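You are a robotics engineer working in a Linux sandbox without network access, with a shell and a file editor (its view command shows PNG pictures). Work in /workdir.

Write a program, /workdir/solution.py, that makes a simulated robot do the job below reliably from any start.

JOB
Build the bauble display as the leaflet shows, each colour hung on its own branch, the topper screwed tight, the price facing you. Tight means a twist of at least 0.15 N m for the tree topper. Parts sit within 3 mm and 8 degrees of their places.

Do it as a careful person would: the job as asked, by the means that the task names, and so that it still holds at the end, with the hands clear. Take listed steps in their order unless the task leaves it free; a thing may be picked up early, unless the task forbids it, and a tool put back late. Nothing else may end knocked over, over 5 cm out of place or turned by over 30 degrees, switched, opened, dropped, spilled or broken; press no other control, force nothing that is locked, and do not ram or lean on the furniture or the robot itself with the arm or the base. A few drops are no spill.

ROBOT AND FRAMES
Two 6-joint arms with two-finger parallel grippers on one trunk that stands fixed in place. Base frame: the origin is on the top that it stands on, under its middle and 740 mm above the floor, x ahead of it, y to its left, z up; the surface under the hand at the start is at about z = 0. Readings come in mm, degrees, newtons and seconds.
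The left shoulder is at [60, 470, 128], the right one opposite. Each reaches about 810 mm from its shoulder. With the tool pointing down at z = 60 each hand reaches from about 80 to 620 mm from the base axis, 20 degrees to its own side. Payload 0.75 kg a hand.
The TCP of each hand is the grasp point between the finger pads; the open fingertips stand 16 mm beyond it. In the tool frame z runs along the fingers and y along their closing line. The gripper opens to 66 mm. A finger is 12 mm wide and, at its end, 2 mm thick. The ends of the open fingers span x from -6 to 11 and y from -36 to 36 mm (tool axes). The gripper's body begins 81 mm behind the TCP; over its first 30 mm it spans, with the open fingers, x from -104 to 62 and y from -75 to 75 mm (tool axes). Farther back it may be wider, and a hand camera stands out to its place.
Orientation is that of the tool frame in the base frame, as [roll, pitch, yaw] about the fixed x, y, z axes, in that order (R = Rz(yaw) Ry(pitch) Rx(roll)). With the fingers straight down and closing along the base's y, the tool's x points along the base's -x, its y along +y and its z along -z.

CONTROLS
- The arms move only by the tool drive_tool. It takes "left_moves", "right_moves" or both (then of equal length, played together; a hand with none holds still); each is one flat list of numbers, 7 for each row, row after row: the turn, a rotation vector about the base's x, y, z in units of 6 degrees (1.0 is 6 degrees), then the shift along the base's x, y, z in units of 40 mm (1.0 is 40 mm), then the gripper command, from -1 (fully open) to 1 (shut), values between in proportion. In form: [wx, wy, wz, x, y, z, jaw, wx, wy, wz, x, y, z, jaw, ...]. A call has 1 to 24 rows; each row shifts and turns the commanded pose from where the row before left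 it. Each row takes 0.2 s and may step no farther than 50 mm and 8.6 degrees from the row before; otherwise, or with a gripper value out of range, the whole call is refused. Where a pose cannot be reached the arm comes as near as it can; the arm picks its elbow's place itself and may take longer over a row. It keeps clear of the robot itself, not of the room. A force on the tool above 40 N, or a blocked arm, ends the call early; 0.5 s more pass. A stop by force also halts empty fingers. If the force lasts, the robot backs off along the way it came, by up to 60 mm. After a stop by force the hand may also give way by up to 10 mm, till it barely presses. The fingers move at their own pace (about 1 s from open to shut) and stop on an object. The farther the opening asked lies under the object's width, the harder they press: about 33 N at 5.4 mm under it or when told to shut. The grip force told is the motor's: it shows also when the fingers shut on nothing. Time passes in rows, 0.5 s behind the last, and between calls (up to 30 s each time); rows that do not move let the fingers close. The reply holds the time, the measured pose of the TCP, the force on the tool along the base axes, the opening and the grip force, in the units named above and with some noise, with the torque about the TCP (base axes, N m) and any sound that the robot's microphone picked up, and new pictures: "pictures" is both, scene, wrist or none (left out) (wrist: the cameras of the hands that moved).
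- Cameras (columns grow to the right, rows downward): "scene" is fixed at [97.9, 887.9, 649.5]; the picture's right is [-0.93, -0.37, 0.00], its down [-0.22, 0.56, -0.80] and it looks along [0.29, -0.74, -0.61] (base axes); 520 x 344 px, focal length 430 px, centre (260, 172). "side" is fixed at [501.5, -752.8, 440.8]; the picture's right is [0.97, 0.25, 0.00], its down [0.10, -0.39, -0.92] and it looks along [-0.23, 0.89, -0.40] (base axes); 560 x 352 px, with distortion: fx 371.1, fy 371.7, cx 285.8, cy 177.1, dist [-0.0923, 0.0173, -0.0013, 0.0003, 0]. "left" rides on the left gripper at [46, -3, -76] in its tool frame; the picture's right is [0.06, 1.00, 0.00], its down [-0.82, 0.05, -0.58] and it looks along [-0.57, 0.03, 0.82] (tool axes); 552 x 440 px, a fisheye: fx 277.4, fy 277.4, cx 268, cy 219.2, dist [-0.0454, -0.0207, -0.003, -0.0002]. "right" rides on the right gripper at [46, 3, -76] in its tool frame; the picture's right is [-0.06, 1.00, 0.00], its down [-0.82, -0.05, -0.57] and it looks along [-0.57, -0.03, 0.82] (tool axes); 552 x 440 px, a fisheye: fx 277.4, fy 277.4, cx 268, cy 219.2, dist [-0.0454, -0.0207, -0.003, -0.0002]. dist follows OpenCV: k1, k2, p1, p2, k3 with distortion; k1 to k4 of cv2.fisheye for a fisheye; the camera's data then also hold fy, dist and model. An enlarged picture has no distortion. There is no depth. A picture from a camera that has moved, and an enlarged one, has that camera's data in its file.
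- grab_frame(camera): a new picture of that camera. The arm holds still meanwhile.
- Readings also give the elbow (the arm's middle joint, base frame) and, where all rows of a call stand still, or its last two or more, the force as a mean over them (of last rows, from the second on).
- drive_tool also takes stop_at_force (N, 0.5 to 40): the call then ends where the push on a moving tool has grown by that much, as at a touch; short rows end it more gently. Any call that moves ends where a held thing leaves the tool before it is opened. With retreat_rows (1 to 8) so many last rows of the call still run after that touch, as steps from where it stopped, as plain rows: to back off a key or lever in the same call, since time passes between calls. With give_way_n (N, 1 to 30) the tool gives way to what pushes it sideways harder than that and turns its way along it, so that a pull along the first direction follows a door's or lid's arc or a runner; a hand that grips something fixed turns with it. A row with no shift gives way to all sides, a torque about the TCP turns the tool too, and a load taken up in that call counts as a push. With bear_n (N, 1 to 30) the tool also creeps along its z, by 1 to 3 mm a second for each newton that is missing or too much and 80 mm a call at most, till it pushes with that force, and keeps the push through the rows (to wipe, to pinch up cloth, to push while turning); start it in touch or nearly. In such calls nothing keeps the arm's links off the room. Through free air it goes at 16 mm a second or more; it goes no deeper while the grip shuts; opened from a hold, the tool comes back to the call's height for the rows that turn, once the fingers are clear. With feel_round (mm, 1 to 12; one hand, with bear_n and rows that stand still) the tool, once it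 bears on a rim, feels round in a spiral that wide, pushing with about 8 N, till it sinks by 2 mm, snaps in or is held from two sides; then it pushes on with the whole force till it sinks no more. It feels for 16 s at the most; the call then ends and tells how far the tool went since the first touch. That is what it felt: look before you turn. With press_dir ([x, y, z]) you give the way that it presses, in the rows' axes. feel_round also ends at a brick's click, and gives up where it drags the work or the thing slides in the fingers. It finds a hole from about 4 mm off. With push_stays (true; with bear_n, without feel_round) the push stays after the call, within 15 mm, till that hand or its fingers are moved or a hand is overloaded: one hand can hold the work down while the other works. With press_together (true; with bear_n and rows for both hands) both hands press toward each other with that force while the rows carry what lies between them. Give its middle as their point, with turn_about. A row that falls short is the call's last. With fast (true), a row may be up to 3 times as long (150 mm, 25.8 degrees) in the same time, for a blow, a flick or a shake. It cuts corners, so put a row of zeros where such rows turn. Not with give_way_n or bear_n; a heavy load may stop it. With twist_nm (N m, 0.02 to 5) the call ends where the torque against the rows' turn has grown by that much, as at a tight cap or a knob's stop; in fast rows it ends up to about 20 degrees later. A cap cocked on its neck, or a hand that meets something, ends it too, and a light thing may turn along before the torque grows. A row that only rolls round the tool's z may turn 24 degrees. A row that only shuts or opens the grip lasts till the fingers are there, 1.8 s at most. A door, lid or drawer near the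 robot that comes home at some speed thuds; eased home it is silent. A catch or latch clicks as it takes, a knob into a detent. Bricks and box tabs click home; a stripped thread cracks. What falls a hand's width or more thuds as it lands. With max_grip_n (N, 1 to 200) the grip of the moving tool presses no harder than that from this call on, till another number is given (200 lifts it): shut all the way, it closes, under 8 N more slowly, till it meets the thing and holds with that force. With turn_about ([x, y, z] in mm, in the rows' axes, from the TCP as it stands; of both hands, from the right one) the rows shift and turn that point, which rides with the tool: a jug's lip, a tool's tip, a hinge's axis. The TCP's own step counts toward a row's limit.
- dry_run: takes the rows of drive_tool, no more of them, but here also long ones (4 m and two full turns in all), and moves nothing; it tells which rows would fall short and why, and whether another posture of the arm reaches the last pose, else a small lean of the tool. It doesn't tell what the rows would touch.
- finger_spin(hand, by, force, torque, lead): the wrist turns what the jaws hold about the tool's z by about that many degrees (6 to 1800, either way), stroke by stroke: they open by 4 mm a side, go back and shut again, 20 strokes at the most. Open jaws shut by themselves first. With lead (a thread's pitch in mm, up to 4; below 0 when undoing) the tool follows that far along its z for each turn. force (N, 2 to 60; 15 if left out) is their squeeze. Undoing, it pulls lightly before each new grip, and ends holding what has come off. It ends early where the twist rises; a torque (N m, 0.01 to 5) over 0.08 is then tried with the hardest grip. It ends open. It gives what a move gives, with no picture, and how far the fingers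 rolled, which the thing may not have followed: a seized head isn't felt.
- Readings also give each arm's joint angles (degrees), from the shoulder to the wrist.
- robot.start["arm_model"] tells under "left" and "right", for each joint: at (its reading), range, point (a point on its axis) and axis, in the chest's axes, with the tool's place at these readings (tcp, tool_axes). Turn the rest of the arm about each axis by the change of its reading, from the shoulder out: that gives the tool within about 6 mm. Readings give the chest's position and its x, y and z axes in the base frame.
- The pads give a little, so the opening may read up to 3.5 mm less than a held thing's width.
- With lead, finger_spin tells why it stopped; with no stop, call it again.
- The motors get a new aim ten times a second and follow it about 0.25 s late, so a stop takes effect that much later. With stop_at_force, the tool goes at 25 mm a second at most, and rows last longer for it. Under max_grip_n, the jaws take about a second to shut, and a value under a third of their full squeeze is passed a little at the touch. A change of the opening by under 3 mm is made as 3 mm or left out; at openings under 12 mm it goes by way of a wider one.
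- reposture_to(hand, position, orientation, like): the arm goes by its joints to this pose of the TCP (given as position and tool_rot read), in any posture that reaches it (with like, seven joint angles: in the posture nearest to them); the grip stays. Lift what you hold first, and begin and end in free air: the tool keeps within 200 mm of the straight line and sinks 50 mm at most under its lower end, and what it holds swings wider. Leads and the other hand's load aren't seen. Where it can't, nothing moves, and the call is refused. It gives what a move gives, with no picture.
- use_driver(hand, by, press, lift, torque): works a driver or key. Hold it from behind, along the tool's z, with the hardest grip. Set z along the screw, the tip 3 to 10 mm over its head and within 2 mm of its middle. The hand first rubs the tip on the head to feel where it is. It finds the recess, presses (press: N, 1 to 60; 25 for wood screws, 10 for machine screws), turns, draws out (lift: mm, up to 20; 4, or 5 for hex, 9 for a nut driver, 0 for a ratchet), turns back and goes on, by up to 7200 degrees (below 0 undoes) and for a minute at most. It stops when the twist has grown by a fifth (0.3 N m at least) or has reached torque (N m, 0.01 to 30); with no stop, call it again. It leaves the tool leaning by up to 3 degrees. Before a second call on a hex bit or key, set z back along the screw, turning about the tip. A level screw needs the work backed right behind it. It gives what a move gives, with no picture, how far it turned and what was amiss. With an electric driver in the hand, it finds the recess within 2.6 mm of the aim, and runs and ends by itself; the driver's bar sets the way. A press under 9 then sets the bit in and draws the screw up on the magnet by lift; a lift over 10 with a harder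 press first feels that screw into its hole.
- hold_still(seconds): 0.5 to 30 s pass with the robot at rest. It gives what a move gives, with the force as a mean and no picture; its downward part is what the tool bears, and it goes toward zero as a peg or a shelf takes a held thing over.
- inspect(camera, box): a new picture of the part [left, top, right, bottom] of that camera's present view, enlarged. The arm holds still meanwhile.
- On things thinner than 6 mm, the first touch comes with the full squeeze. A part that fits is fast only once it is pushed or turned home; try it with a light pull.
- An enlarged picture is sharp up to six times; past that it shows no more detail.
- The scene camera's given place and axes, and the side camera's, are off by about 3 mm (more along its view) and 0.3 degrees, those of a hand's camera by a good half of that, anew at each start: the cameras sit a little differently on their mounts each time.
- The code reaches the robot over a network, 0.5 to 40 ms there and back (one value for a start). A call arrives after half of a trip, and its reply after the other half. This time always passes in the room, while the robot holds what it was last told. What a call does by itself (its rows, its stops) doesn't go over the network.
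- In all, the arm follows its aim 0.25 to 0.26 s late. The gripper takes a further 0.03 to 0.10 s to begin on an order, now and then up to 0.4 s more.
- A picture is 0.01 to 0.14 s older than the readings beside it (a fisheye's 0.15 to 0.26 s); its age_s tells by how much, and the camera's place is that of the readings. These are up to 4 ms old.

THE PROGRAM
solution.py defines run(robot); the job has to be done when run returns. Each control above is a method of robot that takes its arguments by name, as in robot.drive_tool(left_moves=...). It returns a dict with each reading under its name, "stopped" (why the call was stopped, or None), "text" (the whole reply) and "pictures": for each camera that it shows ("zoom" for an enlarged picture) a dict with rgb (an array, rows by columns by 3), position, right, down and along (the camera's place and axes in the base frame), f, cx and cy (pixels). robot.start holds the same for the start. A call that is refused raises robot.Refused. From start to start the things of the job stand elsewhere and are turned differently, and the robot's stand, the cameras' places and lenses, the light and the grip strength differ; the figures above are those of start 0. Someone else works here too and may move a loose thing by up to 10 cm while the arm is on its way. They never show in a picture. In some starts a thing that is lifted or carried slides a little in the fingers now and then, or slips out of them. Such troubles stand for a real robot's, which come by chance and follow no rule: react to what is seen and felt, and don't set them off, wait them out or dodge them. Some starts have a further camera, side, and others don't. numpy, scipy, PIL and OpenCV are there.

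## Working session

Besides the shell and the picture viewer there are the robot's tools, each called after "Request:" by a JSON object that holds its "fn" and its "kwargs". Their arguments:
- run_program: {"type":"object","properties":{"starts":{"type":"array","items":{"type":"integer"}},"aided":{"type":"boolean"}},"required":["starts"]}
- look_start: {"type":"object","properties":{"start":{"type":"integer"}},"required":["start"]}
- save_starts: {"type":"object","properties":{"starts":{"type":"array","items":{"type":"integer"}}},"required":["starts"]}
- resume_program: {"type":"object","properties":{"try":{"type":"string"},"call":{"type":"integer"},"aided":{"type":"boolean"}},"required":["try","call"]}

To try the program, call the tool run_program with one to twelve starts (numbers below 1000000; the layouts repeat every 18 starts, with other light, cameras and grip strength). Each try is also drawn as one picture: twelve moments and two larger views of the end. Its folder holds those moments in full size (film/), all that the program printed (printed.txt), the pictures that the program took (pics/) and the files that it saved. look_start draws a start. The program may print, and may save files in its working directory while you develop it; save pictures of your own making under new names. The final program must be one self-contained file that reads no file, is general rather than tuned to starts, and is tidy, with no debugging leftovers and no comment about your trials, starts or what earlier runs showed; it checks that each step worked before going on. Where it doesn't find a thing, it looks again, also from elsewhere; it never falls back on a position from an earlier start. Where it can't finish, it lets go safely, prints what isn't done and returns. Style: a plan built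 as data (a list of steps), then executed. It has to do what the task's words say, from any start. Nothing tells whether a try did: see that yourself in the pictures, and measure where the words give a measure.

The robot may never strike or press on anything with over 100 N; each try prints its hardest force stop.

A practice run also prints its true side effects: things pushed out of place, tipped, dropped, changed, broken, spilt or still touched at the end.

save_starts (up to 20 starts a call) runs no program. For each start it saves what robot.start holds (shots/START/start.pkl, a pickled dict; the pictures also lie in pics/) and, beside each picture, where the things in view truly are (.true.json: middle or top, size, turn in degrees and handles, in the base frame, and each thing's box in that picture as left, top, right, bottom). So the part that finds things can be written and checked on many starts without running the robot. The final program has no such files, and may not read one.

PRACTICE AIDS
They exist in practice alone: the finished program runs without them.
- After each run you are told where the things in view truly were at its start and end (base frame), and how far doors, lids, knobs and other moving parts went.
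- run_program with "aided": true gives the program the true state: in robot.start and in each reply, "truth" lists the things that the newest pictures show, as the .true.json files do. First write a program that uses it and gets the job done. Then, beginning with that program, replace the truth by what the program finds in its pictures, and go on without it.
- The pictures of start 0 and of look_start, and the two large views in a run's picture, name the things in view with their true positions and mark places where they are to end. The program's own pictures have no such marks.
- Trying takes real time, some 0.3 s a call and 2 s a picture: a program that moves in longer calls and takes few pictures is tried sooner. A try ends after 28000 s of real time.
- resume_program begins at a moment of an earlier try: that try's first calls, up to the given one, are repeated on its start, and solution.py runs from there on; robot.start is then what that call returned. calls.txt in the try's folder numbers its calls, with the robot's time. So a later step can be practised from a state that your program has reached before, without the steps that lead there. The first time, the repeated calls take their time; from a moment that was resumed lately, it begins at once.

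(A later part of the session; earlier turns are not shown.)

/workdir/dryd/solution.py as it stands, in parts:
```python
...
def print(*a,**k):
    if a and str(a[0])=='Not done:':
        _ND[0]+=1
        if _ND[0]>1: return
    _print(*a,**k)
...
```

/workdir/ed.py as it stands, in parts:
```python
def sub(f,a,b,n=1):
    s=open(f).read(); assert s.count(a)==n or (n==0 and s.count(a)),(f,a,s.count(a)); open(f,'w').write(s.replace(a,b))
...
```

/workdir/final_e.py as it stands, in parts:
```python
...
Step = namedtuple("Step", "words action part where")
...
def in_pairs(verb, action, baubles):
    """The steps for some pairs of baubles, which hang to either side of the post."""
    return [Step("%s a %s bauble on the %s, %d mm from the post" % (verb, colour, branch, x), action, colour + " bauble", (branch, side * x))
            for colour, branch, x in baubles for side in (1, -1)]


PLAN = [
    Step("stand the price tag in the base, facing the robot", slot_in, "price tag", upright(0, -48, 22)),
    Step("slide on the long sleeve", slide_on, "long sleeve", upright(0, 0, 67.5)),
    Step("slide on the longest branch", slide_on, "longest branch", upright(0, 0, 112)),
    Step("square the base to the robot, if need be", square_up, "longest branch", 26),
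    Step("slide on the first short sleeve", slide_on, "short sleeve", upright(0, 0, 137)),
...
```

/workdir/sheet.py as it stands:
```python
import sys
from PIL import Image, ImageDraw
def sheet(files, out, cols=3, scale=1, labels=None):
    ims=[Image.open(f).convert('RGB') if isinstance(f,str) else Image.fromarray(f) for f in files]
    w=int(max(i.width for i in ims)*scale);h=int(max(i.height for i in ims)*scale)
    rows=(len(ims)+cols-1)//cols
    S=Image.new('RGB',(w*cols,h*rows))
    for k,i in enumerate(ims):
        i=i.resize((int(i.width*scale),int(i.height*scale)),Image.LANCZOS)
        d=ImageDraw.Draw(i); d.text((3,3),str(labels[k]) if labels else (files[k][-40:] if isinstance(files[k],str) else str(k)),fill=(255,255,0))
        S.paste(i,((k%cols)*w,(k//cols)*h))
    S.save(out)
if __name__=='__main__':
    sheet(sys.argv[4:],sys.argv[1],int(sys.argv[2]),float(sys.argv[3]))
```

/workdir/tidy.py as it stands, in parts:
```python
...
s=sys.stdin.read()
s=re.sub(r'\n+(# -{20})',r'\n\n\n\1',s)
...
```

View /workdir/runs/061_start7333/film.png

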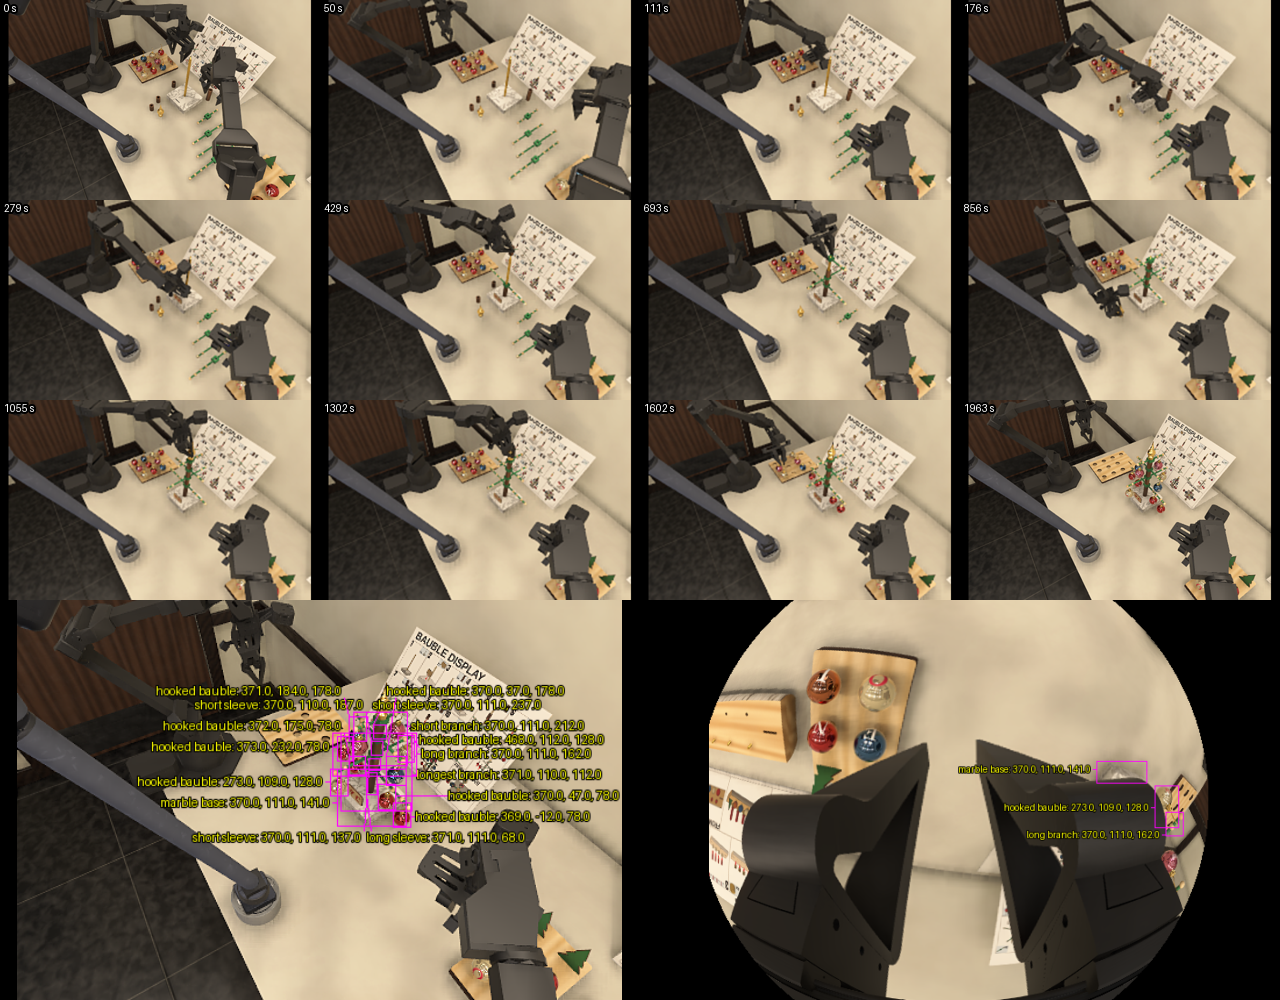

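```bash
cd /workdir; python - <<'E'
from ed import sub
sub('src/y_plan.py','''    return [Step("%s a %s bauble on the %s, %d mm from the post" % (verb, colour, branch, x), action, colour + " bauble", (branch, side * x))
''','''    words = verb + " a %s bauble on the %s, %d mm from the post"
    return [Step(words % (colour, branch, x), action, colour + " bauble", (branch, side * x))
''')
E
./mk.sh; python lint.py; python -c "
import solution as s
for x in s.PLAN[11:]: print(x.words, x.action.__name__, x.where if isinstance(x.where,tuple) else '')" ; cp solution.py final_e.py; rm -rf src_ctx13e; cp -r src src_ctx13e
```

```text
unused def run
unused in hides {'margin', 'eye'}
unused in cloud {'spacing'}
attrs never read set()
undefined set()
lines 2365 longest 140 over 140: 0
screw the topper tight tighten 
hang a red bauble on the longest branch, 65 mm from the post hang ('longest branch', 65)
hang a red bauble on the longest branch, 65 mm from the post hang ('longest branch', -65)
hang a red bauble on the longest branch, 122 mm from the post hang ('longest branch', 122)
hang a red bauble on the longest branch, 122 mm from the post hang ('longest branch', -122)
hang a gold bauble on the long branch, 98 mm from the post hang ('long branch', 98)
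hang a gold bauble on the long branch, 98 mm from the post hang ('long branch', -98)
check a red bauble on the longest branch, 65 mm from the post review ('longest branch', 65)
check a red bauble on the longest branch, 65 mm from the post review ('longest branch', -65)
hang a blue bauble on the short branch, 74 mm from the post hang ('short branch', 74)
hang a blue bauble on the short branch, 74 mm from the post hang ('short branch', -74)
hang a pink bauble on the shortest branch, 50 mm from the post hang ('shortest branch', 50)
hang a pink bauble on the shortest branch, 50 mm from the post hang ('shortest branch', -50)
check a red bauble on the longest branch, 65 mm from the post review ('longest branch', 65)
check a red bauble on the longest branch, 65 mm from the post review ('longest branch', -65)
check a red bauble on the longest branch, 122 mm from the post review ('longest branch', 122)
check a red bauble on the longest branch, 122 mm from the post review ('longest branch', -122)
check a gold bauble on the long branch, 98 mm from the post review ('long branch', 98)
check a gold bauble on the long branch, 98 mm from the post review ('long branch', -98)
check a blue bauble on the short branch, 74 mm from the post review ('short branch', 74)
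check a blue bauble on the short branch, 74 mm from the post review ('short branch', -74)
check a pink bauble on the shortest branch, 50 mm from the post review ('shortest branch', 50)
check a pink bauble on the shortest branch, 50 mm from the post review ('shortest branch', -50)
```

Request:
{"fn": "run_program", "kwargs": {"starts": [11000,11109,11218,11328,11437,11546,11656,11765,11875,11984,12094,12205]}}

```text
start 11000: the program ran to its end; ended at 1878 s after 1323 calls; force stops 0; side effects: none; picture: runs/062_start11000/film.png
truly, at the start (base frame, mm): marble base middle [393.0, 161.0, 141.0], turned -107.0 degrees; long sleeve middle [467.0, -25.0, 38.0], turned -104.0 degrees; longest branch middle [420.0, -227.0, 7.0], turned 10.0 degrees; hooked bauble middle [292.0, 482.0, 47.0], turned -88.0 degrees; hooked bauble middle [354.0, 424.0, 47.0], turned -88.0 degrees; hooked bauble middle [356.0, 364.0, 47.0], turned -88.0 degrees; hooked bauble middle [471.0, 489.0, 47.0], turned -88.0 degrees; short sleeve middle [185.0, 187.0, 18.0], turned -74.0 degrees; long branch middle [341.0, -160.0, 7.0], turned 0.0 degrees; hooked bauble middle [296.0, 362.0, 47.0], turned -88.0 degrees; hooked bauble middle [411.0, 487.0, 47.0], turned -88.0 degrees; short sleeve middle [261.0, 171.0, 18.0], turned -120.0 degrees; short branch middle [440.0, -108.0, 7.0], turned -2.0 degrees; hooked bauble middle [351.0, 484.0, 47.0], turned -88.0 degrees; hooked bauble middle [416.0, 367.0, 47.0], turned -88.0 degrees; short sleeve middle [267.0, 274.0, 18.0], turned -111.0 degrees
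truly, at the end (base frame, mm): marble base middle [387.0, 155.0, 141.0], turned -96.0 degrees; long sleeve middle [387.0, 155.0, 68.0], turned -172.0 degrees; longest branch middle [387.0, 155.0, 112.0], turned 87.0 degrees; hooked bauble middle [390.0, 220.0, 78.0], turned -3.0 degrees; hooked bauble middle [383.0, 90.0, 78.0], turned -2.0 degrees; hooked bauble middle [393.0, 276.0, 78.0], turned -3.0 degrees; hooked bauble middle [380.0, 33.0, 78.0], turned -3.0 degrees; short sleeve middle [387.0, 155.0, 187.0], turned -127.0 degrees; long branch middle [387.0, 155.0, 162.0], turned 173.0 degrees; hooked bauble middle [290.0, 167.0, 128.0], turned -96.0 degrees; hooked bauble middle [485.0, 143.0, 128.0], turned -96.0 degrees; short sleeve middle [387.0, 155.0, 237.0], turned 144.0 degrees; short branch middle [387.0, 155.0, 212.0], turned 82.0 degrees; hooked bauble middle [398.0, 228.0, 178.0], turned -8.0 degrees; hooked bauble middle [376.0, 81.0, 178.0], turned -8.0 degrees; short sleeve middle [387.0, 155.0, 137.0], turned 162.0 degrees

start 11109: the program ran to its end; ended at 1808 s after 1305 calls; force stops 0; side effects: none; picture: runs/062_start11109/film.png
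truly, at the start (base frame, mm): marble base middle [390.0, 156.0, 141.0], turned -105.0 degrees; long sleeve middle [487.0, 25.0, 38.0], turned -75.0 degrees; longest branch middle [263.0, -239.0, 7.0], turned 15.0 degrees; hooked bauble middle [290.0, 451.0, 47.0], turned -91.0 degrees; hooked bauble middle [349.0, 390.0, 47.0], turned -91.0 degrees; hooked bauble middle [348.0, 330.0, 47.0], turned -91.0 degrees; hooked bauble middle [470.0, 447.0, 47.0], turned -91.0 degrees; short sleeve middle [237.0, 267.0, 18.0], turned -97.0 degrees; long branch middle [362.0, -159.0, 7.0], turned -1.0 degrees; hooked bauble middle [288.0, 331.0, 47.0], turned -91.0 degrees; hooked bauble middle [410.0, 449.0, 47.0], turned -91.0 degrees; short sleeve middle [206.0, 174.0, 18.0], turned -73.0 degrees; short branch middle [315.0, -104.0, 7.0], turned -3.0 degrees; hooked bauble middle [350.0, 450.0, 47.0], turned -91.0 degrees; hooked bauble middle [408.0, 329.0, 47.0], turned -91.0 degrees; short sleeve middle [275.0, 208.0, 18.0], turned -81.0 degrees
truly, at the end (base frame, mm): marble base middle [380.0, 147.0, 141.0], turned -94.0 degrees; long sleeve middle [380.0, 146.0, 68.0], turned -109.0 degrees; longest branch middle [380.0, 146.0, 112.0], turned 90.0 degrees; hooked bauble middle [381.0, 212.0, 78.0], turned -2.0 degrees; hooked bauble middle [380.0, 82.0, 78.0], turned 2.0 degrees; hooked bauble middle [381.0, 268.0, 78.0], turned -1.0 degrees; hooked bauble middle [380.0, 24.0, 78.0], turned 0.0 degrees; short sleeve middle [380.0, 146.0, 137.0], turned -149.0 degrees; long branch middle [380.0, 146.0, 162.0], turned 177.0 degrees; hooked bauble middle [282.0, 152.0, 128.0], turned -93.0 degrees; hooked bauble middle [479.0, 140.0, 128.0], turned -93.0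 degrees; short sleeve middle [380.0, 146.0, 187.0], turned -114.0 degrees; short branch middle [380.0, 146.0, 212.0], turned -95.0 degrees; hooked bauble middle [387.0, 220.0, 178.0], turned -9.0 degrees; hooked bauble middle [374.0, 72.0, 178.0], turned -5.0 degrees; short sleeve middle [380.0, 147.0, 237.0], turned -131.0 degrees

start 11218: the program ran to its end; ended at 1721 s after 1233 calls; force stops 0; side effects: none; picture: runs/062_start11218/film.png
truly, at the start (base frame, mm): marble base middle [418.0, 134.0, 141.0], turned -90.0 degrees; long sleeve middle [474.0, -37.0, 38.0], turned -120.0 degrees; longest branch middle [393.0, -240.0, 7.0], turned 2.0 degrees; hooked bauble middle [227.0, 456.0, 47.0], turned -88.0 degrees; hooked bauble middle [289.0, 398.0, 47.0], turned -88.0 degrees; hooked bauble middle [290.0, 338.0, 47.0], turned -88.0 degrees; hooked bauble middle [407.0, 461.0, 47.0], turned -88.0 degrees; short sleeve middle [152.0, 158.0, 18.0], turned -86.0 degrees; long branch middle [354.0, -176.0, 7.0], turned 6.0 degrees; hooked bauble middle [230.0, 336.0, 47.0], turned -88.0 degrees; hooked bauble middle [347.0, 460.0, 47.0], turned -88.0 degrees; short sleeve middle [289.0, 200.0, 18.0], turned -78.0 degrees; short branch middle [378.0, -109.0, 7.0], turned -5.0 degrees; hooked bauble middle [287.0, 458.0, 47.0], turned -88.0 degrees; hooked bauble middle [350.0, 340.0, 47.0], turned -88.0 degrees; short sleeve middle [405.0, 260.0, 18.0], turned -63.0 degrees
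truly, at the end (base frame, mm): marble base middle [419.0, 134.0, 141.0], turned -91.0 degrees; long sleeve middle [419.0, 134.0, 68.0], turned -96.0 degrees; longest branch middle [419.0, 134.0, 112.0], turned -91.0 degrees; hooked bauble middle [418.0, 69.0, 78.0], turned 2.0 degrees; hooked bauble middle [420.0, 199.0, 78.0], turned -4.0 degrees; hooked bauble middle [417.0, 12.0, 78.0], turned -1.0 degrees; hooked bauble middle [421.0, 256.0, 78.0], turned -1.0 degrees; short sleeve middle [419.0, 134.0, 137.0], turned 87.0 degrees; long branch middle [419.0, 134.0, 162.0], turned 179.0 degrees; hooked bauble middle [322.0, 136.0, 128.0], turned -91.0 degrees; hooked bauble middle [517.0, 132.0, 128.0], turned -91.0 degrees; short sleeve middle [419.0, 134.0, 187.0], turned -136.0 degrees; short branch middle [419.0, 134.0, 212.0], turned -92.0 degrees; hooked bauble middle [422.0, 208.0, 178.0], turned -2.0 degrees; hooked bauble middle [417.0, 60.0, 178.0], turned -2.0 degrees; short sleeve middle [419.0, 134.0, 237.0], turned 10.0 degrees

start 11328: the program ran to its end; ended at 1836 s after 1279 calls; force stops 0; side effects: none; picture: runs/062_start11328/film.png
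truly, at the start (base frame, mm): marble base middle [402.0, 157.0, 141.0], turned -81.0 degrees; long sleeve middle [486.0, 24.0, 38.0], turned -92.0 degrees; longest branch middle [389.0, -252.0, 7.0], turned 4.0 degrees; hooked bauble middle [246.0, 486.0, 47.0], turned -95.0 degrees; hooked bauble middle [300.0, 421.0, 47.0], turned -95.0 degrees; hooked bauble middle [295.0, 361.0, 47.0], turned -95.0 degrees; hooked bauble middle [425.0, 469.0, 47.0], turned -95.0 degrees; short sleeve middle [189.0, 267.0, 18.0], turned -98.0 degrees; long branch middle [282.0, -151.0, 7.0], turned -3.0 degrees; hooked bauble middle [235.0, 367.0, 47.0], turned -95.0 degrees; hooked bauble middle [366.0, 475.0, 47.0], turned -95.0 degrees; short sleeve middle [262.0, 287.0, 18.0], turned -95.0 degrees; short branch middle [365.0, -105.0, 7.0], turned 0.0 degrees; hooked bauble middle [306.0, 480.0, 47.0], turned -95.0 degrees; hooked bauble middle [354.0, 355.0, 47.0], turned -95.0 degrees; short sleeve middle [214.0, 170.0, 18.0], turned -93.0 degrees
truly, at the end (base frame, mm): marble base middle [402.0, 156.0, 141.0], turned -81.0 degrees; long sleeve middle [402.0, 156.0, 68.0], turned -90.0 degrees; longest branch middle [402.0, 156.0, 112.0], turned 98.0 degrees; hooked bauble middle [392.0, 220.0, 78.0], turned -168.0 degrees; hooked bauble middle [411.0, 92.0, 78.0], turned 12.0 degrees; hooked bauble middle [384.0, 277.0, 78.0], turned 8.0 degrees; hooked bauble middle [419.0, 36.0, 78.0], turned 8.0 degrees; short sleeve middle [401.0, 156.0, 137.0], turned -168.0 degrees; long branch middle [402.0, 156.0, 162.0], turned -171.0 degrees; hooked bauble middle [499.0, 172.0, 128.0], turned -81.0 degrees; hooked bauble middle [306.0, 140.0, 128.0], turned -81.0 degrees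; short sleeve middle [402.0, 156.0, 187.0], turned 169.0 degrees; short branch middle [402.0, 156.0, 212.0], turned 98.0 degrees; hooked bauble middle [392.0, 230.0, 178.0], turned 8.0 degrees; hooked bauble middle [413.0, 83.0, 178.0], turned 8.0 degrees; short sleeve middle [402.0, 156.0, 237.0], turned -151.0 degrees

start 11437: the program ran to its end; ended at 1935 s after 1340 calls; force stops 0; side effects: none; picture: runs/062_start11437/film.png
truly, at the start (base frame, mm): marble base middle [366.0, 107.0, 141.0], turned -83.0 degrees; long sleeve middle [471.0, 45.0, 38.0], turned -118.0 degrees; longest branch middle [288.0, -220.0, 7.0], turned 3.0 degrees; hooked bauble middle [267.0, 468.0, 47.0], turned -91.0 degrees; hooked bauble middle [326.0, 407.0, 47.0], turned -91.0 degrees; hooked bauble middle [325.0, 347.0, 47.0], turned -91.0 degrees; hooked bauble middle [447.0, 465.0, 47.0], turned -91.0 degrees; short sleeve middle [371.0, 212.0, 18.0], turned -80.0 degrees; long branch middle [345.0, -169.0, 7.0], turned 2.0 degrees; hooked bauble middle [265.0, 348.0, 47.0], turned -91.0 degrees; hooked bauble middle [387.0, 466.0, 47.0], turned -91.0 degrees; short sleeve middle [246.0, 165.0, 18.0], turned -61.0 degrees; short branch middle [341.0, -111.0, 7.0], turned 3.0 degrees; hooked bauble middle [327.0, 467.0, 47.0], turned -91.0 degrees; hooked bauble middle [385.0, 346.0, 47.0], turned -91.0 degrees; short sleeve middle [193.0, 140.0, 18.0], turned -119.0 degrees
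truly, at the end (base frame, mm): marble base middle [368.0, 108.0, 141.0], turned -86.0 degrees; long sleeve middle [368.0, 108.0, 68.0], turned -103.0 degrees; longest branch middle [368.0, 108.0, 112.0], turned 91.0 degrees; hooked bauble middle [367.0, 173.0, 78.0], turned -3.0 degrees; hooked bauble middle [369.0, 43.0, 78.0], turned 5.0 degrees; hooked bauble middle [366.0, 230.0, 78.0], turned 1.0 degrees; hooked bauble middle [370.0, -14.0, 78.0], turned 1.0 degrees; short sleeve middle [368.0, 108.0, 237.0], turned 22.0 degrees; long branch middle [368.0, 108.0, 162.0], turned -177.0 degrees; hooked bauble middle [270.0, 103.0, 128.0], turned -87.0 degrees; hooked bauble middle [467.0, 113.0, 128.0], turned -88.0 degrees; short sleeve middle [368.0, 108.0, 187.0], turned -132.0 degrees; short branch middle [368.0, 108.0, 212.0], turned 94.0 degrees; hooked bauble middle [363.0, 181.0, 178.0], turned 4.0 degrees; hooked bauble middle [373.0, 35.0, 178.0], turned 4.0 degrees; short sleeve middle [368.0, 108.0, 137.0], turned 140.0 degrees

start 11546: the program ran to its end; ended at 1833 s after 1274 calls; force stops 0; side effects: none; picture: runs/062_start11546/film.png
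truly, at the start (base frame, mm): marble base middle [395.0, 146.0, 141.0], turned -78.0 degrees; long sleeve middle [407.0, 14.0, 38.0], turned -68.0 degrees; longest branch middle [397.0, -251.0, 7.0], turned 1.0 degrees; hooked bauble middle [215.0, 469.0, 47.0], turned -93.0 degrees; hooked bauble middle [272.0, 406.0, 47.0], turned -93.0 degrees; hooked bauble middle [269.0, 346.0, 47.0], turned -93.0 degrees; hooked bauble middle [395.0, 460.0, 47.0], turned -93.0 degrees; short sleeve middle [200.0, 204.0, 18.0], turned -116.0 degrees; long branch middle [426.0, -186.0, 7.0], turned 12.0 degrees; hooked bauble middle [209.0, 349.0, 47.0], turned -93.0 degrees; hooked bauble middle [335.0, 463.0, 47.0], turned -93.0 degrees; short sleeve middle [222.0, 252.0, 18.0], turned -74.0 degrees; short branch middle [381.0, -108.0, 7.0], turned 1.0 degrees; hooked bauble middle [275.0, 466.0, 47.0], turned -93.0 degrees; hooked bauble middle [329.0, 343.0, 47.0], turned -93.0 degrees; short sleeve middle [359.0, 263.0, 18.0], turned -60.0 degrees
truly, at the end (base frame, mm): marble base middle [394.0, 145.0, 141.0], turned -79.0 degrees; long sleeve middle [394.0, 145.0, 68.0], turned -125.0 degrees; longest branch middle [395.0, 145.0, 112.0], turned 101.0 degrees; hooked bauble middle [382.0, 209.0, 78.0], turned 8.0 degrees; hooked bauble middle [407.0, 81.0, 78.0], turned 11.0 degrees; hooked bauble middle [371.0, 265.0, 78.0], turned 11.0 degrees; hooked bauble middle [419.0, 25.0, 78.0], turned 12.0 degrees; short sleeve middle [394.0, 145.0, 187.0], turned -172.0 degrees; long branch middle [395.0, 145.0, 162.0], turned -169.0 degrees; hooked bauble middle [298.0, 127.0, 128.0], turned -79.0 degrees; hooked bauble middle [492.0, 163.0, 128.0], turned -79.0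 degrees; short sleeve middle [394.0, 145.0, 137.0], turned -143.0 degrees; short branch middle [395.0, 145.0, 212.0], turned 99.0 degrees; hooked bauble middle [383.0, 218.0, 178.0], turned 9.0 degrees; hooked bauble middle [406.0, 72.0, 178.0], turned 9.0 degrees; short sleeve middle [395.0, 145.0, 237.0], turned -128.0 degrees

start 11656: the program ran to its end; ended at 1808 s after 1256 calls; force stops 0; side effects: none; picture: runs/062_start11656/film.png
truly, at the start (base frame, mm): marble base middle [368.0, 154.0, 141.0], turned -84.0 degrees; long sleeve middle [462.0, 52.0, 38.0], turned -96.0 degrees; longest branch middle [341.0, -246.0, 7.0], turned -16.0 degrees; hooked bauble middle [269.0, 483.0, 47.0], turned -89.0 degrees; hooked bauble middle [330.0, 425.0, 47.0], turned -89.0 degrees; hooked bauble middle [331.0, 365.0, 47.0], turned -89.0 degrees; hooked bauble middle [449.0, 487.0, 47.0], turned -89.0 degrees; short sleeve middle [253.0, 151.0, 18.0], turned -88.0 degrees; long branch middle [351.0, -162.0, 7.0], turned -3.0 degrees; hooked bauble middle [271.0, 363.0, 47.0], turned -89.0 degrees; hooked bauble middle [389.0, 486.0, 47.0], turned -89.0 degrees; short sleeve middle [224.0, 245.0, 18.0], turned -87.0 degrees; short branch middle [382.0, -107.0, 7.0], turned -6.0 degrees; hooked bauble middle [329.0, 485.0, 47.0], turned -89.0 degrees; hooked bauble middle [391.0, 366.0, 47.0], turned -89.0 degrees; short sleeve middle [419.0, 286.0, 18.0], turned -66.0 degrees
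truly, at the end (base frame, mm): marble base middle [371.0, 156.0, 141.0], turned -87.0 degrees; long sleeve middle [370.0, 157.0, 68.0], turned -100.0 degrees; longest branch middle [370.0, 156.0, 112.0], turned 94.0 degrees; hooked bauble middle [374.0, 93.0, 78.0], turned 7.0 degrees; hooked bauble middle [366.0, 221.0, 78.0], turned -172.0 degrees; hooked bauble middle [378.0, 35.0, 78.0], turned 4.0 degrees; hooked bauble middle [363.0, 278.0, 78.0], turned 4.0 degrees; short sleeve middle [370.0, 156.0, 187.0], turned -83.0 degrees; long branch middle [371.0, 156.0, 162.0], turned -177.0 degrees; hooked bauble middle [469.0, 161.0, 128.0], turned -87.0 degrees; hooked bauble middle [273.0, 151.0, 128.0], turned -86.0 degrees; short sleeve middle [370.0, 156.0, 137.0], turned -132.0 degrees; short branch middle [371.0, 156.0, 212.0], turned -88.0 degrees; hooked bauble middle [368.0, 230.0, 178.0], turned 2.0 degrees; hooked bauble middle [373.0, 81.0, 178.0], turned 2.0 degrees; short sleeve middle [370.0, 157.0, 237.0], turned 24.0 degrees

start 11765: the program ran to its end; ended at 1794 s after 1326 calls; force stops 0; side effects: none; picture: runs/062_start11765/film.png
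truly, at the start (base frame, mm): marble base middle [350.0, 154.0, 141.0], turned -104.0 degrees; long sleeve middle [442.0, 31.0, 38.0], turned -97.0 degrees; longest branch middle [278.0, -204.0, 7.0], turned 2.0 degrees; hooked bauble middle [231.0, 492.0, 47.0], turned -91.0 degrees; hooked bauble middle [290.0, 431.0, 47.0], turned -91.0 degrees; hooked bauble middle [288.0, 371.0, 47.0], turned -91.0 degrees; hooked bauble middle [411.0, 488.0, 47.0], turned -91.0 degrees; short sleeve middle [202.0, 145.0, 18.0], turned -81.0 degrees; long branch middle [348.0, -158.0, 7.0], turned 0.0 degrees; hooked bauble middle [228.0, 372.0, 47.0], turned -91.0 degrees; hooked bauble middle [351.0, 489.0, 47.0], turned -91.0 degrees; short sleeve middle [210.0, 93.0, 18.0], turned -115.0 degrees; short branch middle [364.0, -92.0, 7.0], turned -1.0 degrees; hooked bauble middle [291.0, 491.0, 47.0], turned -91.0 degrees; hooked bauble middle [348.0, 369.0, 47.0], turned -91.0 degrees; short sleeve middle [232.0, 272.0, 18.0], turned -126.0 degrees
truly, at the end (base frame, mm): marble base middle [346.0, 152.0, 141.0], turned -111.0 degrees; long sleeve middle [346.0, 151.0, 68.0], turned 146.0 degrees; longest branch middle [345.0, 152.0, 112.0], turned 69.0 degrees; hooked bauble middle [368.0, 211.0, 78.0], turned -20.0 degrees; hooked bauble middle [322.0, 91.0, 78.0], turned -19.0 degrees; hooked bauble middle [389.0, 266.0, 78.0], turned -20.0 degrees; hooked bauble middle [301.0, 38.0, 78.0], turned -20.0 degrees; short sleeve middle [345.0, 152.0, 187.0], turned -140.0 degrees; long branch middle [345.0, 152.0, 162.0], turned 158.0 degrees; hooked bauble middle [253.0, 188.0, 128.0], turned -112.0 degrees; hooked bauble middle [435.0, 116.0, 128.0], turned -112.0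 degrees; short sleeve middle [345.0, 152.0, 237.0], turned -161.0 degrees; short branch middle [345.0, 152.0, 212.0], turned -114.0 degrees; hooked bauble middle [315.0, 83.0, 178.0], turned -22.0 degrees; hooked bauble middle [375.0, 219.0, 178.0], turned -25.0 degrees; short sleeve middle [345.0, 152.0, 137.0], turned 141.0 degrees

start 11875: the program ran to its end; ended at 1890 s after 1330 calls; force stops 0; side effects: none; picture: runs/062_start11875/film.png
truly, at the start (base frame, mm): marble base middle [406.0, 141.0, 141.0], turned -72.0 degrees; long sleeve middle [428.0, 24.0, 38.0], turned -89.0 degrees; longest branch middle [305.0, -213.0, 7.0], turned 5.0 degrees; hooked bauble middle [309.0, 472.0, 47.0], turned -93.0 degrees; hooked bauble middle [365.0, 409.0, 47.0], turned -93.0 degrees; hooked bauble middle [362.0, 349.0, 47.0], turned -93.0 degrees; hooked bauble middle [489.0, 461.0, 47.0], turned -93.0 degrees; short sleeve middle [176.0, 220.0, 18.0], turned -85.0 degrees; long branch middle [381.0, -150.0, 7.0], turned 3.0 degrees; hooked bauble middle [302.0, 353.0, 47.0], turned -93.0 degrees; hooked bauble middle [429.0, 465.0, 47.0], turned -93.0 degrees; short sleeve middle [286.0, 179.0, 18.0], turned -94.0 degrees; short branch middle [343.0, -99.0, 7.0], turned -1.0 degrees; hooked bauble middle [369.0, 469.0, 47.0], turned -93.0 degrees; hooked bauble middle [422.0, 345.0, 47.0], turned -93.0 degrees; short sleeve middle [344.0, 280.0, 18.0], turned -126.0 degrees
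truly, at the end (base frame, mm): marble base middle [413.0, 142.0, 141.0], turned -81.0 degrees; long sleeve middle [413.0, 142.0, 68.0], turned -156.0 degrees; longest branch middle [413.0, 142.0, 112.0], turned -85.0 degrees; hooked bauble middle [420.0, 77.0, 78.0], turned 5.0 degrees; hooked bauble middle [407.0, 206.0, 78.0], turned 5.0 degrees; hooked bauble middle [425.0, 21.0, 78.0], turned 5.0 degrees; hooked bauble middle [402.0, 263.0, 78.0], turned 6.0 degrees; short sleeve middle [414.0, 143.0, 137.0], turned 83.0 degrees; long branch middle [413.0, 142.0, 162.0], turned -170.0 degrees; hooked bauble middle [316.0, 125.0, 128.0], turned -80.0 degrees; hooked bauble middle [510.0, 159.0, 128.0], turned -80.0 degrees; short sleeve middle [413.0, 142.0, 237.0], turned -130.0 degrees; short branch middle [413.0, 142.0, 212.0], turned -82.0 degrees; hooked bauble middle [423.0, 69.0, 178.0], turned 8.0 degrees; hooked bauble middle [404.0, 216.0, 178.0], turned 7.0 degrees; short sleeve middle [413.0, 142.0, 187.0], turned 142.0 degrees
slide on the longest branch: the longest branch has slipped out of the right hand

start 11984: the program ran to its end; ended at 1772 s after 1266 calls; force stops 0; side effects: none; picture: runs/062_start11984/film.png
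truly, at the start (base frame, mm): marble base middle [359.0, 119.0, 141.0], turned -90.0 degrees; long sleeve middle [419.0, 19.0, 38.0], turned -65.0 degrees; longest branch middle [439.0, -246.0, 7.0], turned -2.0 degrees; hooked bauble middle [259.0, 471.0, 47.0], turned -87.0 degrees; hooked bauble middle [323.0, 414.0, 47.0], turned -87.0 degrees; hooked bauble middle [326.0, 354.0, 47.0], turned -87.0 degrees; hooked bauble middle [439.0, 481.0, 47.0], turned -87.0 degrees; short sleeve middle [185.0, 202.0, 18.0], turned -129.0 degrees; long branch middle [309.0, -175.0, 7.0], turned 5.0 degrees; hooked bauble middle [266.0, 351.0, 47.0], turned -87.0 degrees; hooked bauble middle [379.0, 478.0, 47.0], turned -87.0 degrees; short sleeve middle [177.0, 125.0, 18.0], turned -90.0 degrees; short branch middle [347.0, -105.0, 7.0], turned 1.0 degrees; hooked bauble middle [319.0, 474.0, 47.0], turned -87.0 degrees; hooked bauble middle [386.0, 358.0, 47.0], turned -87.0 degrees; short sleeve middle [261.0, 258.0, 18.0], turned -127.0 degrees
truly, at the end (base frame, mm): marble base middle [361.0, 120.0, 141.0], turned -92.0 degrees; long sleeve middle [361.0, 121.0, 68.0], turned 70.0 degrees; longest branch middle [361.0, 120.0, 112.0], turned 88.0 degrees; hooked bauble middle [359.0, 57.0, 78.0], turned -2.0 degrees; hooked bauble middle [364.0, 186.0, 78.0], turned -6.0 degrees; hooked bauble middle [357.0, -1.0, 78.0], turned -2.0 degrees; hooked bauble middle [366.0, 243.0, 78.0], turned -2.0 degrees; short sleeve middle [361.0, 121.0, 187.0], turned 158.0 degrees; long branch middle [361.0, 121.0, 162.0], turned 177.0 degrees; hooked bauble middle [264.0, 125.0, 128.0], turned -93.0 degrees; hooked bauble middle [459.0, 116.0, 128.0], turned -93.0 degrees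; short sleeve middle [361.0, 120.0, 237.0], turned -140.0 degrees; short branch middle [361.0, 121.0, 212.0], turned -95.0 degrees; hooked bauble middle [355.0, 47.0, 178.0], turned -4.0 degrees; hooked bauble middle [367.0, 195.0, 178.0], turned -4.0 degrees; short sleeve middle [361.0, 121.0, 137.0], turned -167.0 degrees

start 12094: the program ran to its end; ended at 1781 s after 1301 calls; force stops 0; side effects: none; picture: runs/062_start12094/film.png
truly, at the start (base frame, mm): marble base middle [375.0, 151.0, 141.0], turned -128.0 degrees; long sleeve middle [446.0, -4.0, 38.0], turned -103.0 degrees; longest branch middle [383.0, -237.0, 7.0], turned -7.0 degrees; hooked bauble middle [228.0, 487.0, 47.0], turned -97.0 degrees; hooked bauble middle [280.0, 420.0, 47.0], turned -97.0 degrees; hooked bauble middle [272.0, 360.0, 47.0], turned -97.0 degrees; hooked bauble middle [406.0, 464.0, 47.0], turned -97.0 degrees; short sleeve middle [224.0, 257.0, 18.0], turned -110.0 degrees; long branch middle [372.0, -169.0, 7.0], turned -5.0 degrees; hooked bauble middle [213.0, 368.0, 47.0], turned -97.0 degrees; hooked bauble middle [347.0, 472.0, 47.0], turned -97.0 degrees; short sleeve middle [360.0, 277.0, 18.0], turned -94.0 degrees; short branch middle [345.0, -109.0, 7.0], turned 1.0 degrees; hooked bauble middle [287.0, 479.0, 47.0], turned -97.0 degrees; hooked bauble middle [332.0, 353.0, 47.0], turned -97.0 degrees; short sleeve middle [216.0, 139.0, 18.0], turned -65.0 degrees
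truly, at the end (base frame, mm): marble base middle [367.0, 148.0, 141.0], turned -119.0 degrees; long sleeve middle [367.0, 148.0, 68.0], turned 146.0 degrees; longest branch middle [366.0, 149.0, 112.0], turned 65.0 degrees; hooked bauble middle [338.0, 90.0, 78.0], turned -21.0 degrees; hooked bauble middle [394.0, 207.0, 78.0], turned -25.0 degrees; hooked bauble middle [314.0, 39.0, 78.0], turned -25.0 degrees; hooked bauble middle [419.0, 259.0, 78.0], turned -25.0 degrees; short sleeve middle [367.0, 149.0, 137.0], turned 158.0 degrees; long branch middle [367.0, 149.0, 162.0], turned 151.0 degrees; hooked bauble middle [453.0, 101.0, 128.0], turned -119.0 degrees; hooked bauble middle [280.0, 196.0, 128.0], turned -119.0 degrees; short sleeve middle [366.0, 148.0, 187.0], turned -169.0 degrees; short branch middle [367.0, 148.0, 212.0], turned 60.0 degrees; hooked bauble middle [404.0, 212.0, 178.0], turned -30.0 degrees; hooked bauble middle [330.0, 84.0, 178.0], turned -30.0 degrees; short sleeve middle [367.0, 149.0, 237.0], turned -106.0 degrees

start 12205: the program ran to its end; ended at 1803 s after 1304 calls; force stops 0; side effects: none; picture: runs/062_start12205/film.png
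truly, at the start (base frame, mm): marble base middle [353.0, 125.0, 141.0], turned -95.0 degrees; long sleeve middle [452.0, 104.0, 38.0], turned -83.0 degrees; longest branch middle [301.0, -233.0, 7.0], turned -12.0 degrees; hooked bauble middle [240.0, 464.0, 47.0], turned -93.0 degrees; hooked bauble middle [296.0, 400.0, 47.0], turned -93.0 degrees; hooked bauble middle [292.0, 341.0, 47.0], turned -93.0 degrees; hooked bauble middle [419.0, 453.0, 47.0], turned -93.0 degrees; short sleeve middle [229.0, 150.0, 18.0], turned -89.0 degrees; long branch middle [335.0, -149.0, 7.0], turned 1.0 degrees; hooked bauble middle [232.0, 344.0, 47.0], turned -93.0 degrees; hooked bauble middle [359.0, 457.0, 47.0], turned -93.0 degrees; short sleeve middle [239.0, 206.0, 18.0], turned -96.0 degrees; short branch middle [398.0, -97.0, 7.0], turned 4.0 degrees; hooked bauble middle [299.0, 460.0, 47.0], turned -93.0 degrees; hooked bauble middle [352.0, 337.0, 47.0], turned -93.0 degrees; short sleeve middle [252.0, 250.0, 18.0], turned -108.0 degrees
truly, at the end (base frame, mm): marble base middle [356.0, 127.0, 141.0], turned -98.0 degrees; long sleeve middle [356.0, 127.0, 68.0], turned -82.0 degrees; longest branch middle [356.0, 126.0, 112.0], turned 82.0 degrees; hooked bauble middle [348.0, 62.0, 78.0], turned -3.0 degrees; hooked bauble middle [365.0, 191.0, 78.0], turned -11.0 degrees; hooked bauble middle [340.0, 6.0, 78.0], turned -7.0 degrees; hooked bauble middle [372.0, 247.0, 78.0], turned -8.0 degrees; short sleeve middle [356.0, 127.0, 237.0], turned -38.0 degrees; long branch middle [356.0, 127.0, 162.0], turned 170.0 degrees; hooked bauble middle [260.0, 143.0, 128.0], turned -100.0 degrees; hooked bauble middle [453.0, 110.0, 128.0], turned -100.0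 degrees; short sleeve middle [356.0, 127.0, 187.0], turned -117.0 degrees; short branch middle [356.0, 127.0, 212.0], turned 79.0 degrees; hooked bauble middle [370.0, 199.0, 178.0], turned -11.0 degrees; hooked bauble middle [342.0, 54.0, 178.0], turned -11.0 degrees; short sleeve middle [356.0, 127.0, 137.0], turned -132.0 degrees
```

```bash
cd /workdir; cmp solution.py final_e.py && echo same; tail -n 3 runs/062_*/printed.txt | grep -v '^$' | grep -B1 -v '^==>' ; cat > endcheck.py <<'E'
# endcheck.py RUN: tag, topper and both pinks of each try
import sys,glob,os,json,cv2,numpy as np
from sheet import sheet
ims=[];labs=[]
for run in sorted(glob.glob('runs/%s_*'%sys.argv[1])):
    fs=sorted(glob.glob(run+'/pics/*.png'),key=lambda f:int(os.path.basename(f).split('_')[0]))
    fixed=[i for i,f in enumerate(fs) if 'zoom' not in f]
    k=fixed[-1]
    while 'zoom' not in fs[k]: k-=1
    for f in (fs[k],fs[fixed[-1]+1],fs[-2],fs[-1]):
        ims.append(cv2.resize(cv2.imread(f)[::-1,::-1,::-1].copy(),(552,552))); labs.append(run[-5:]+' '+os.path.basename(f).split('_')[0])
sheet(ims,'v/a.png',8,0.42,labs)
E
python endcheck.py 062
```

```text
same
==> runs/062_start11875/printed.txt <==
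slide on the longest branch: the longest branch has slipped out of the right hand
```

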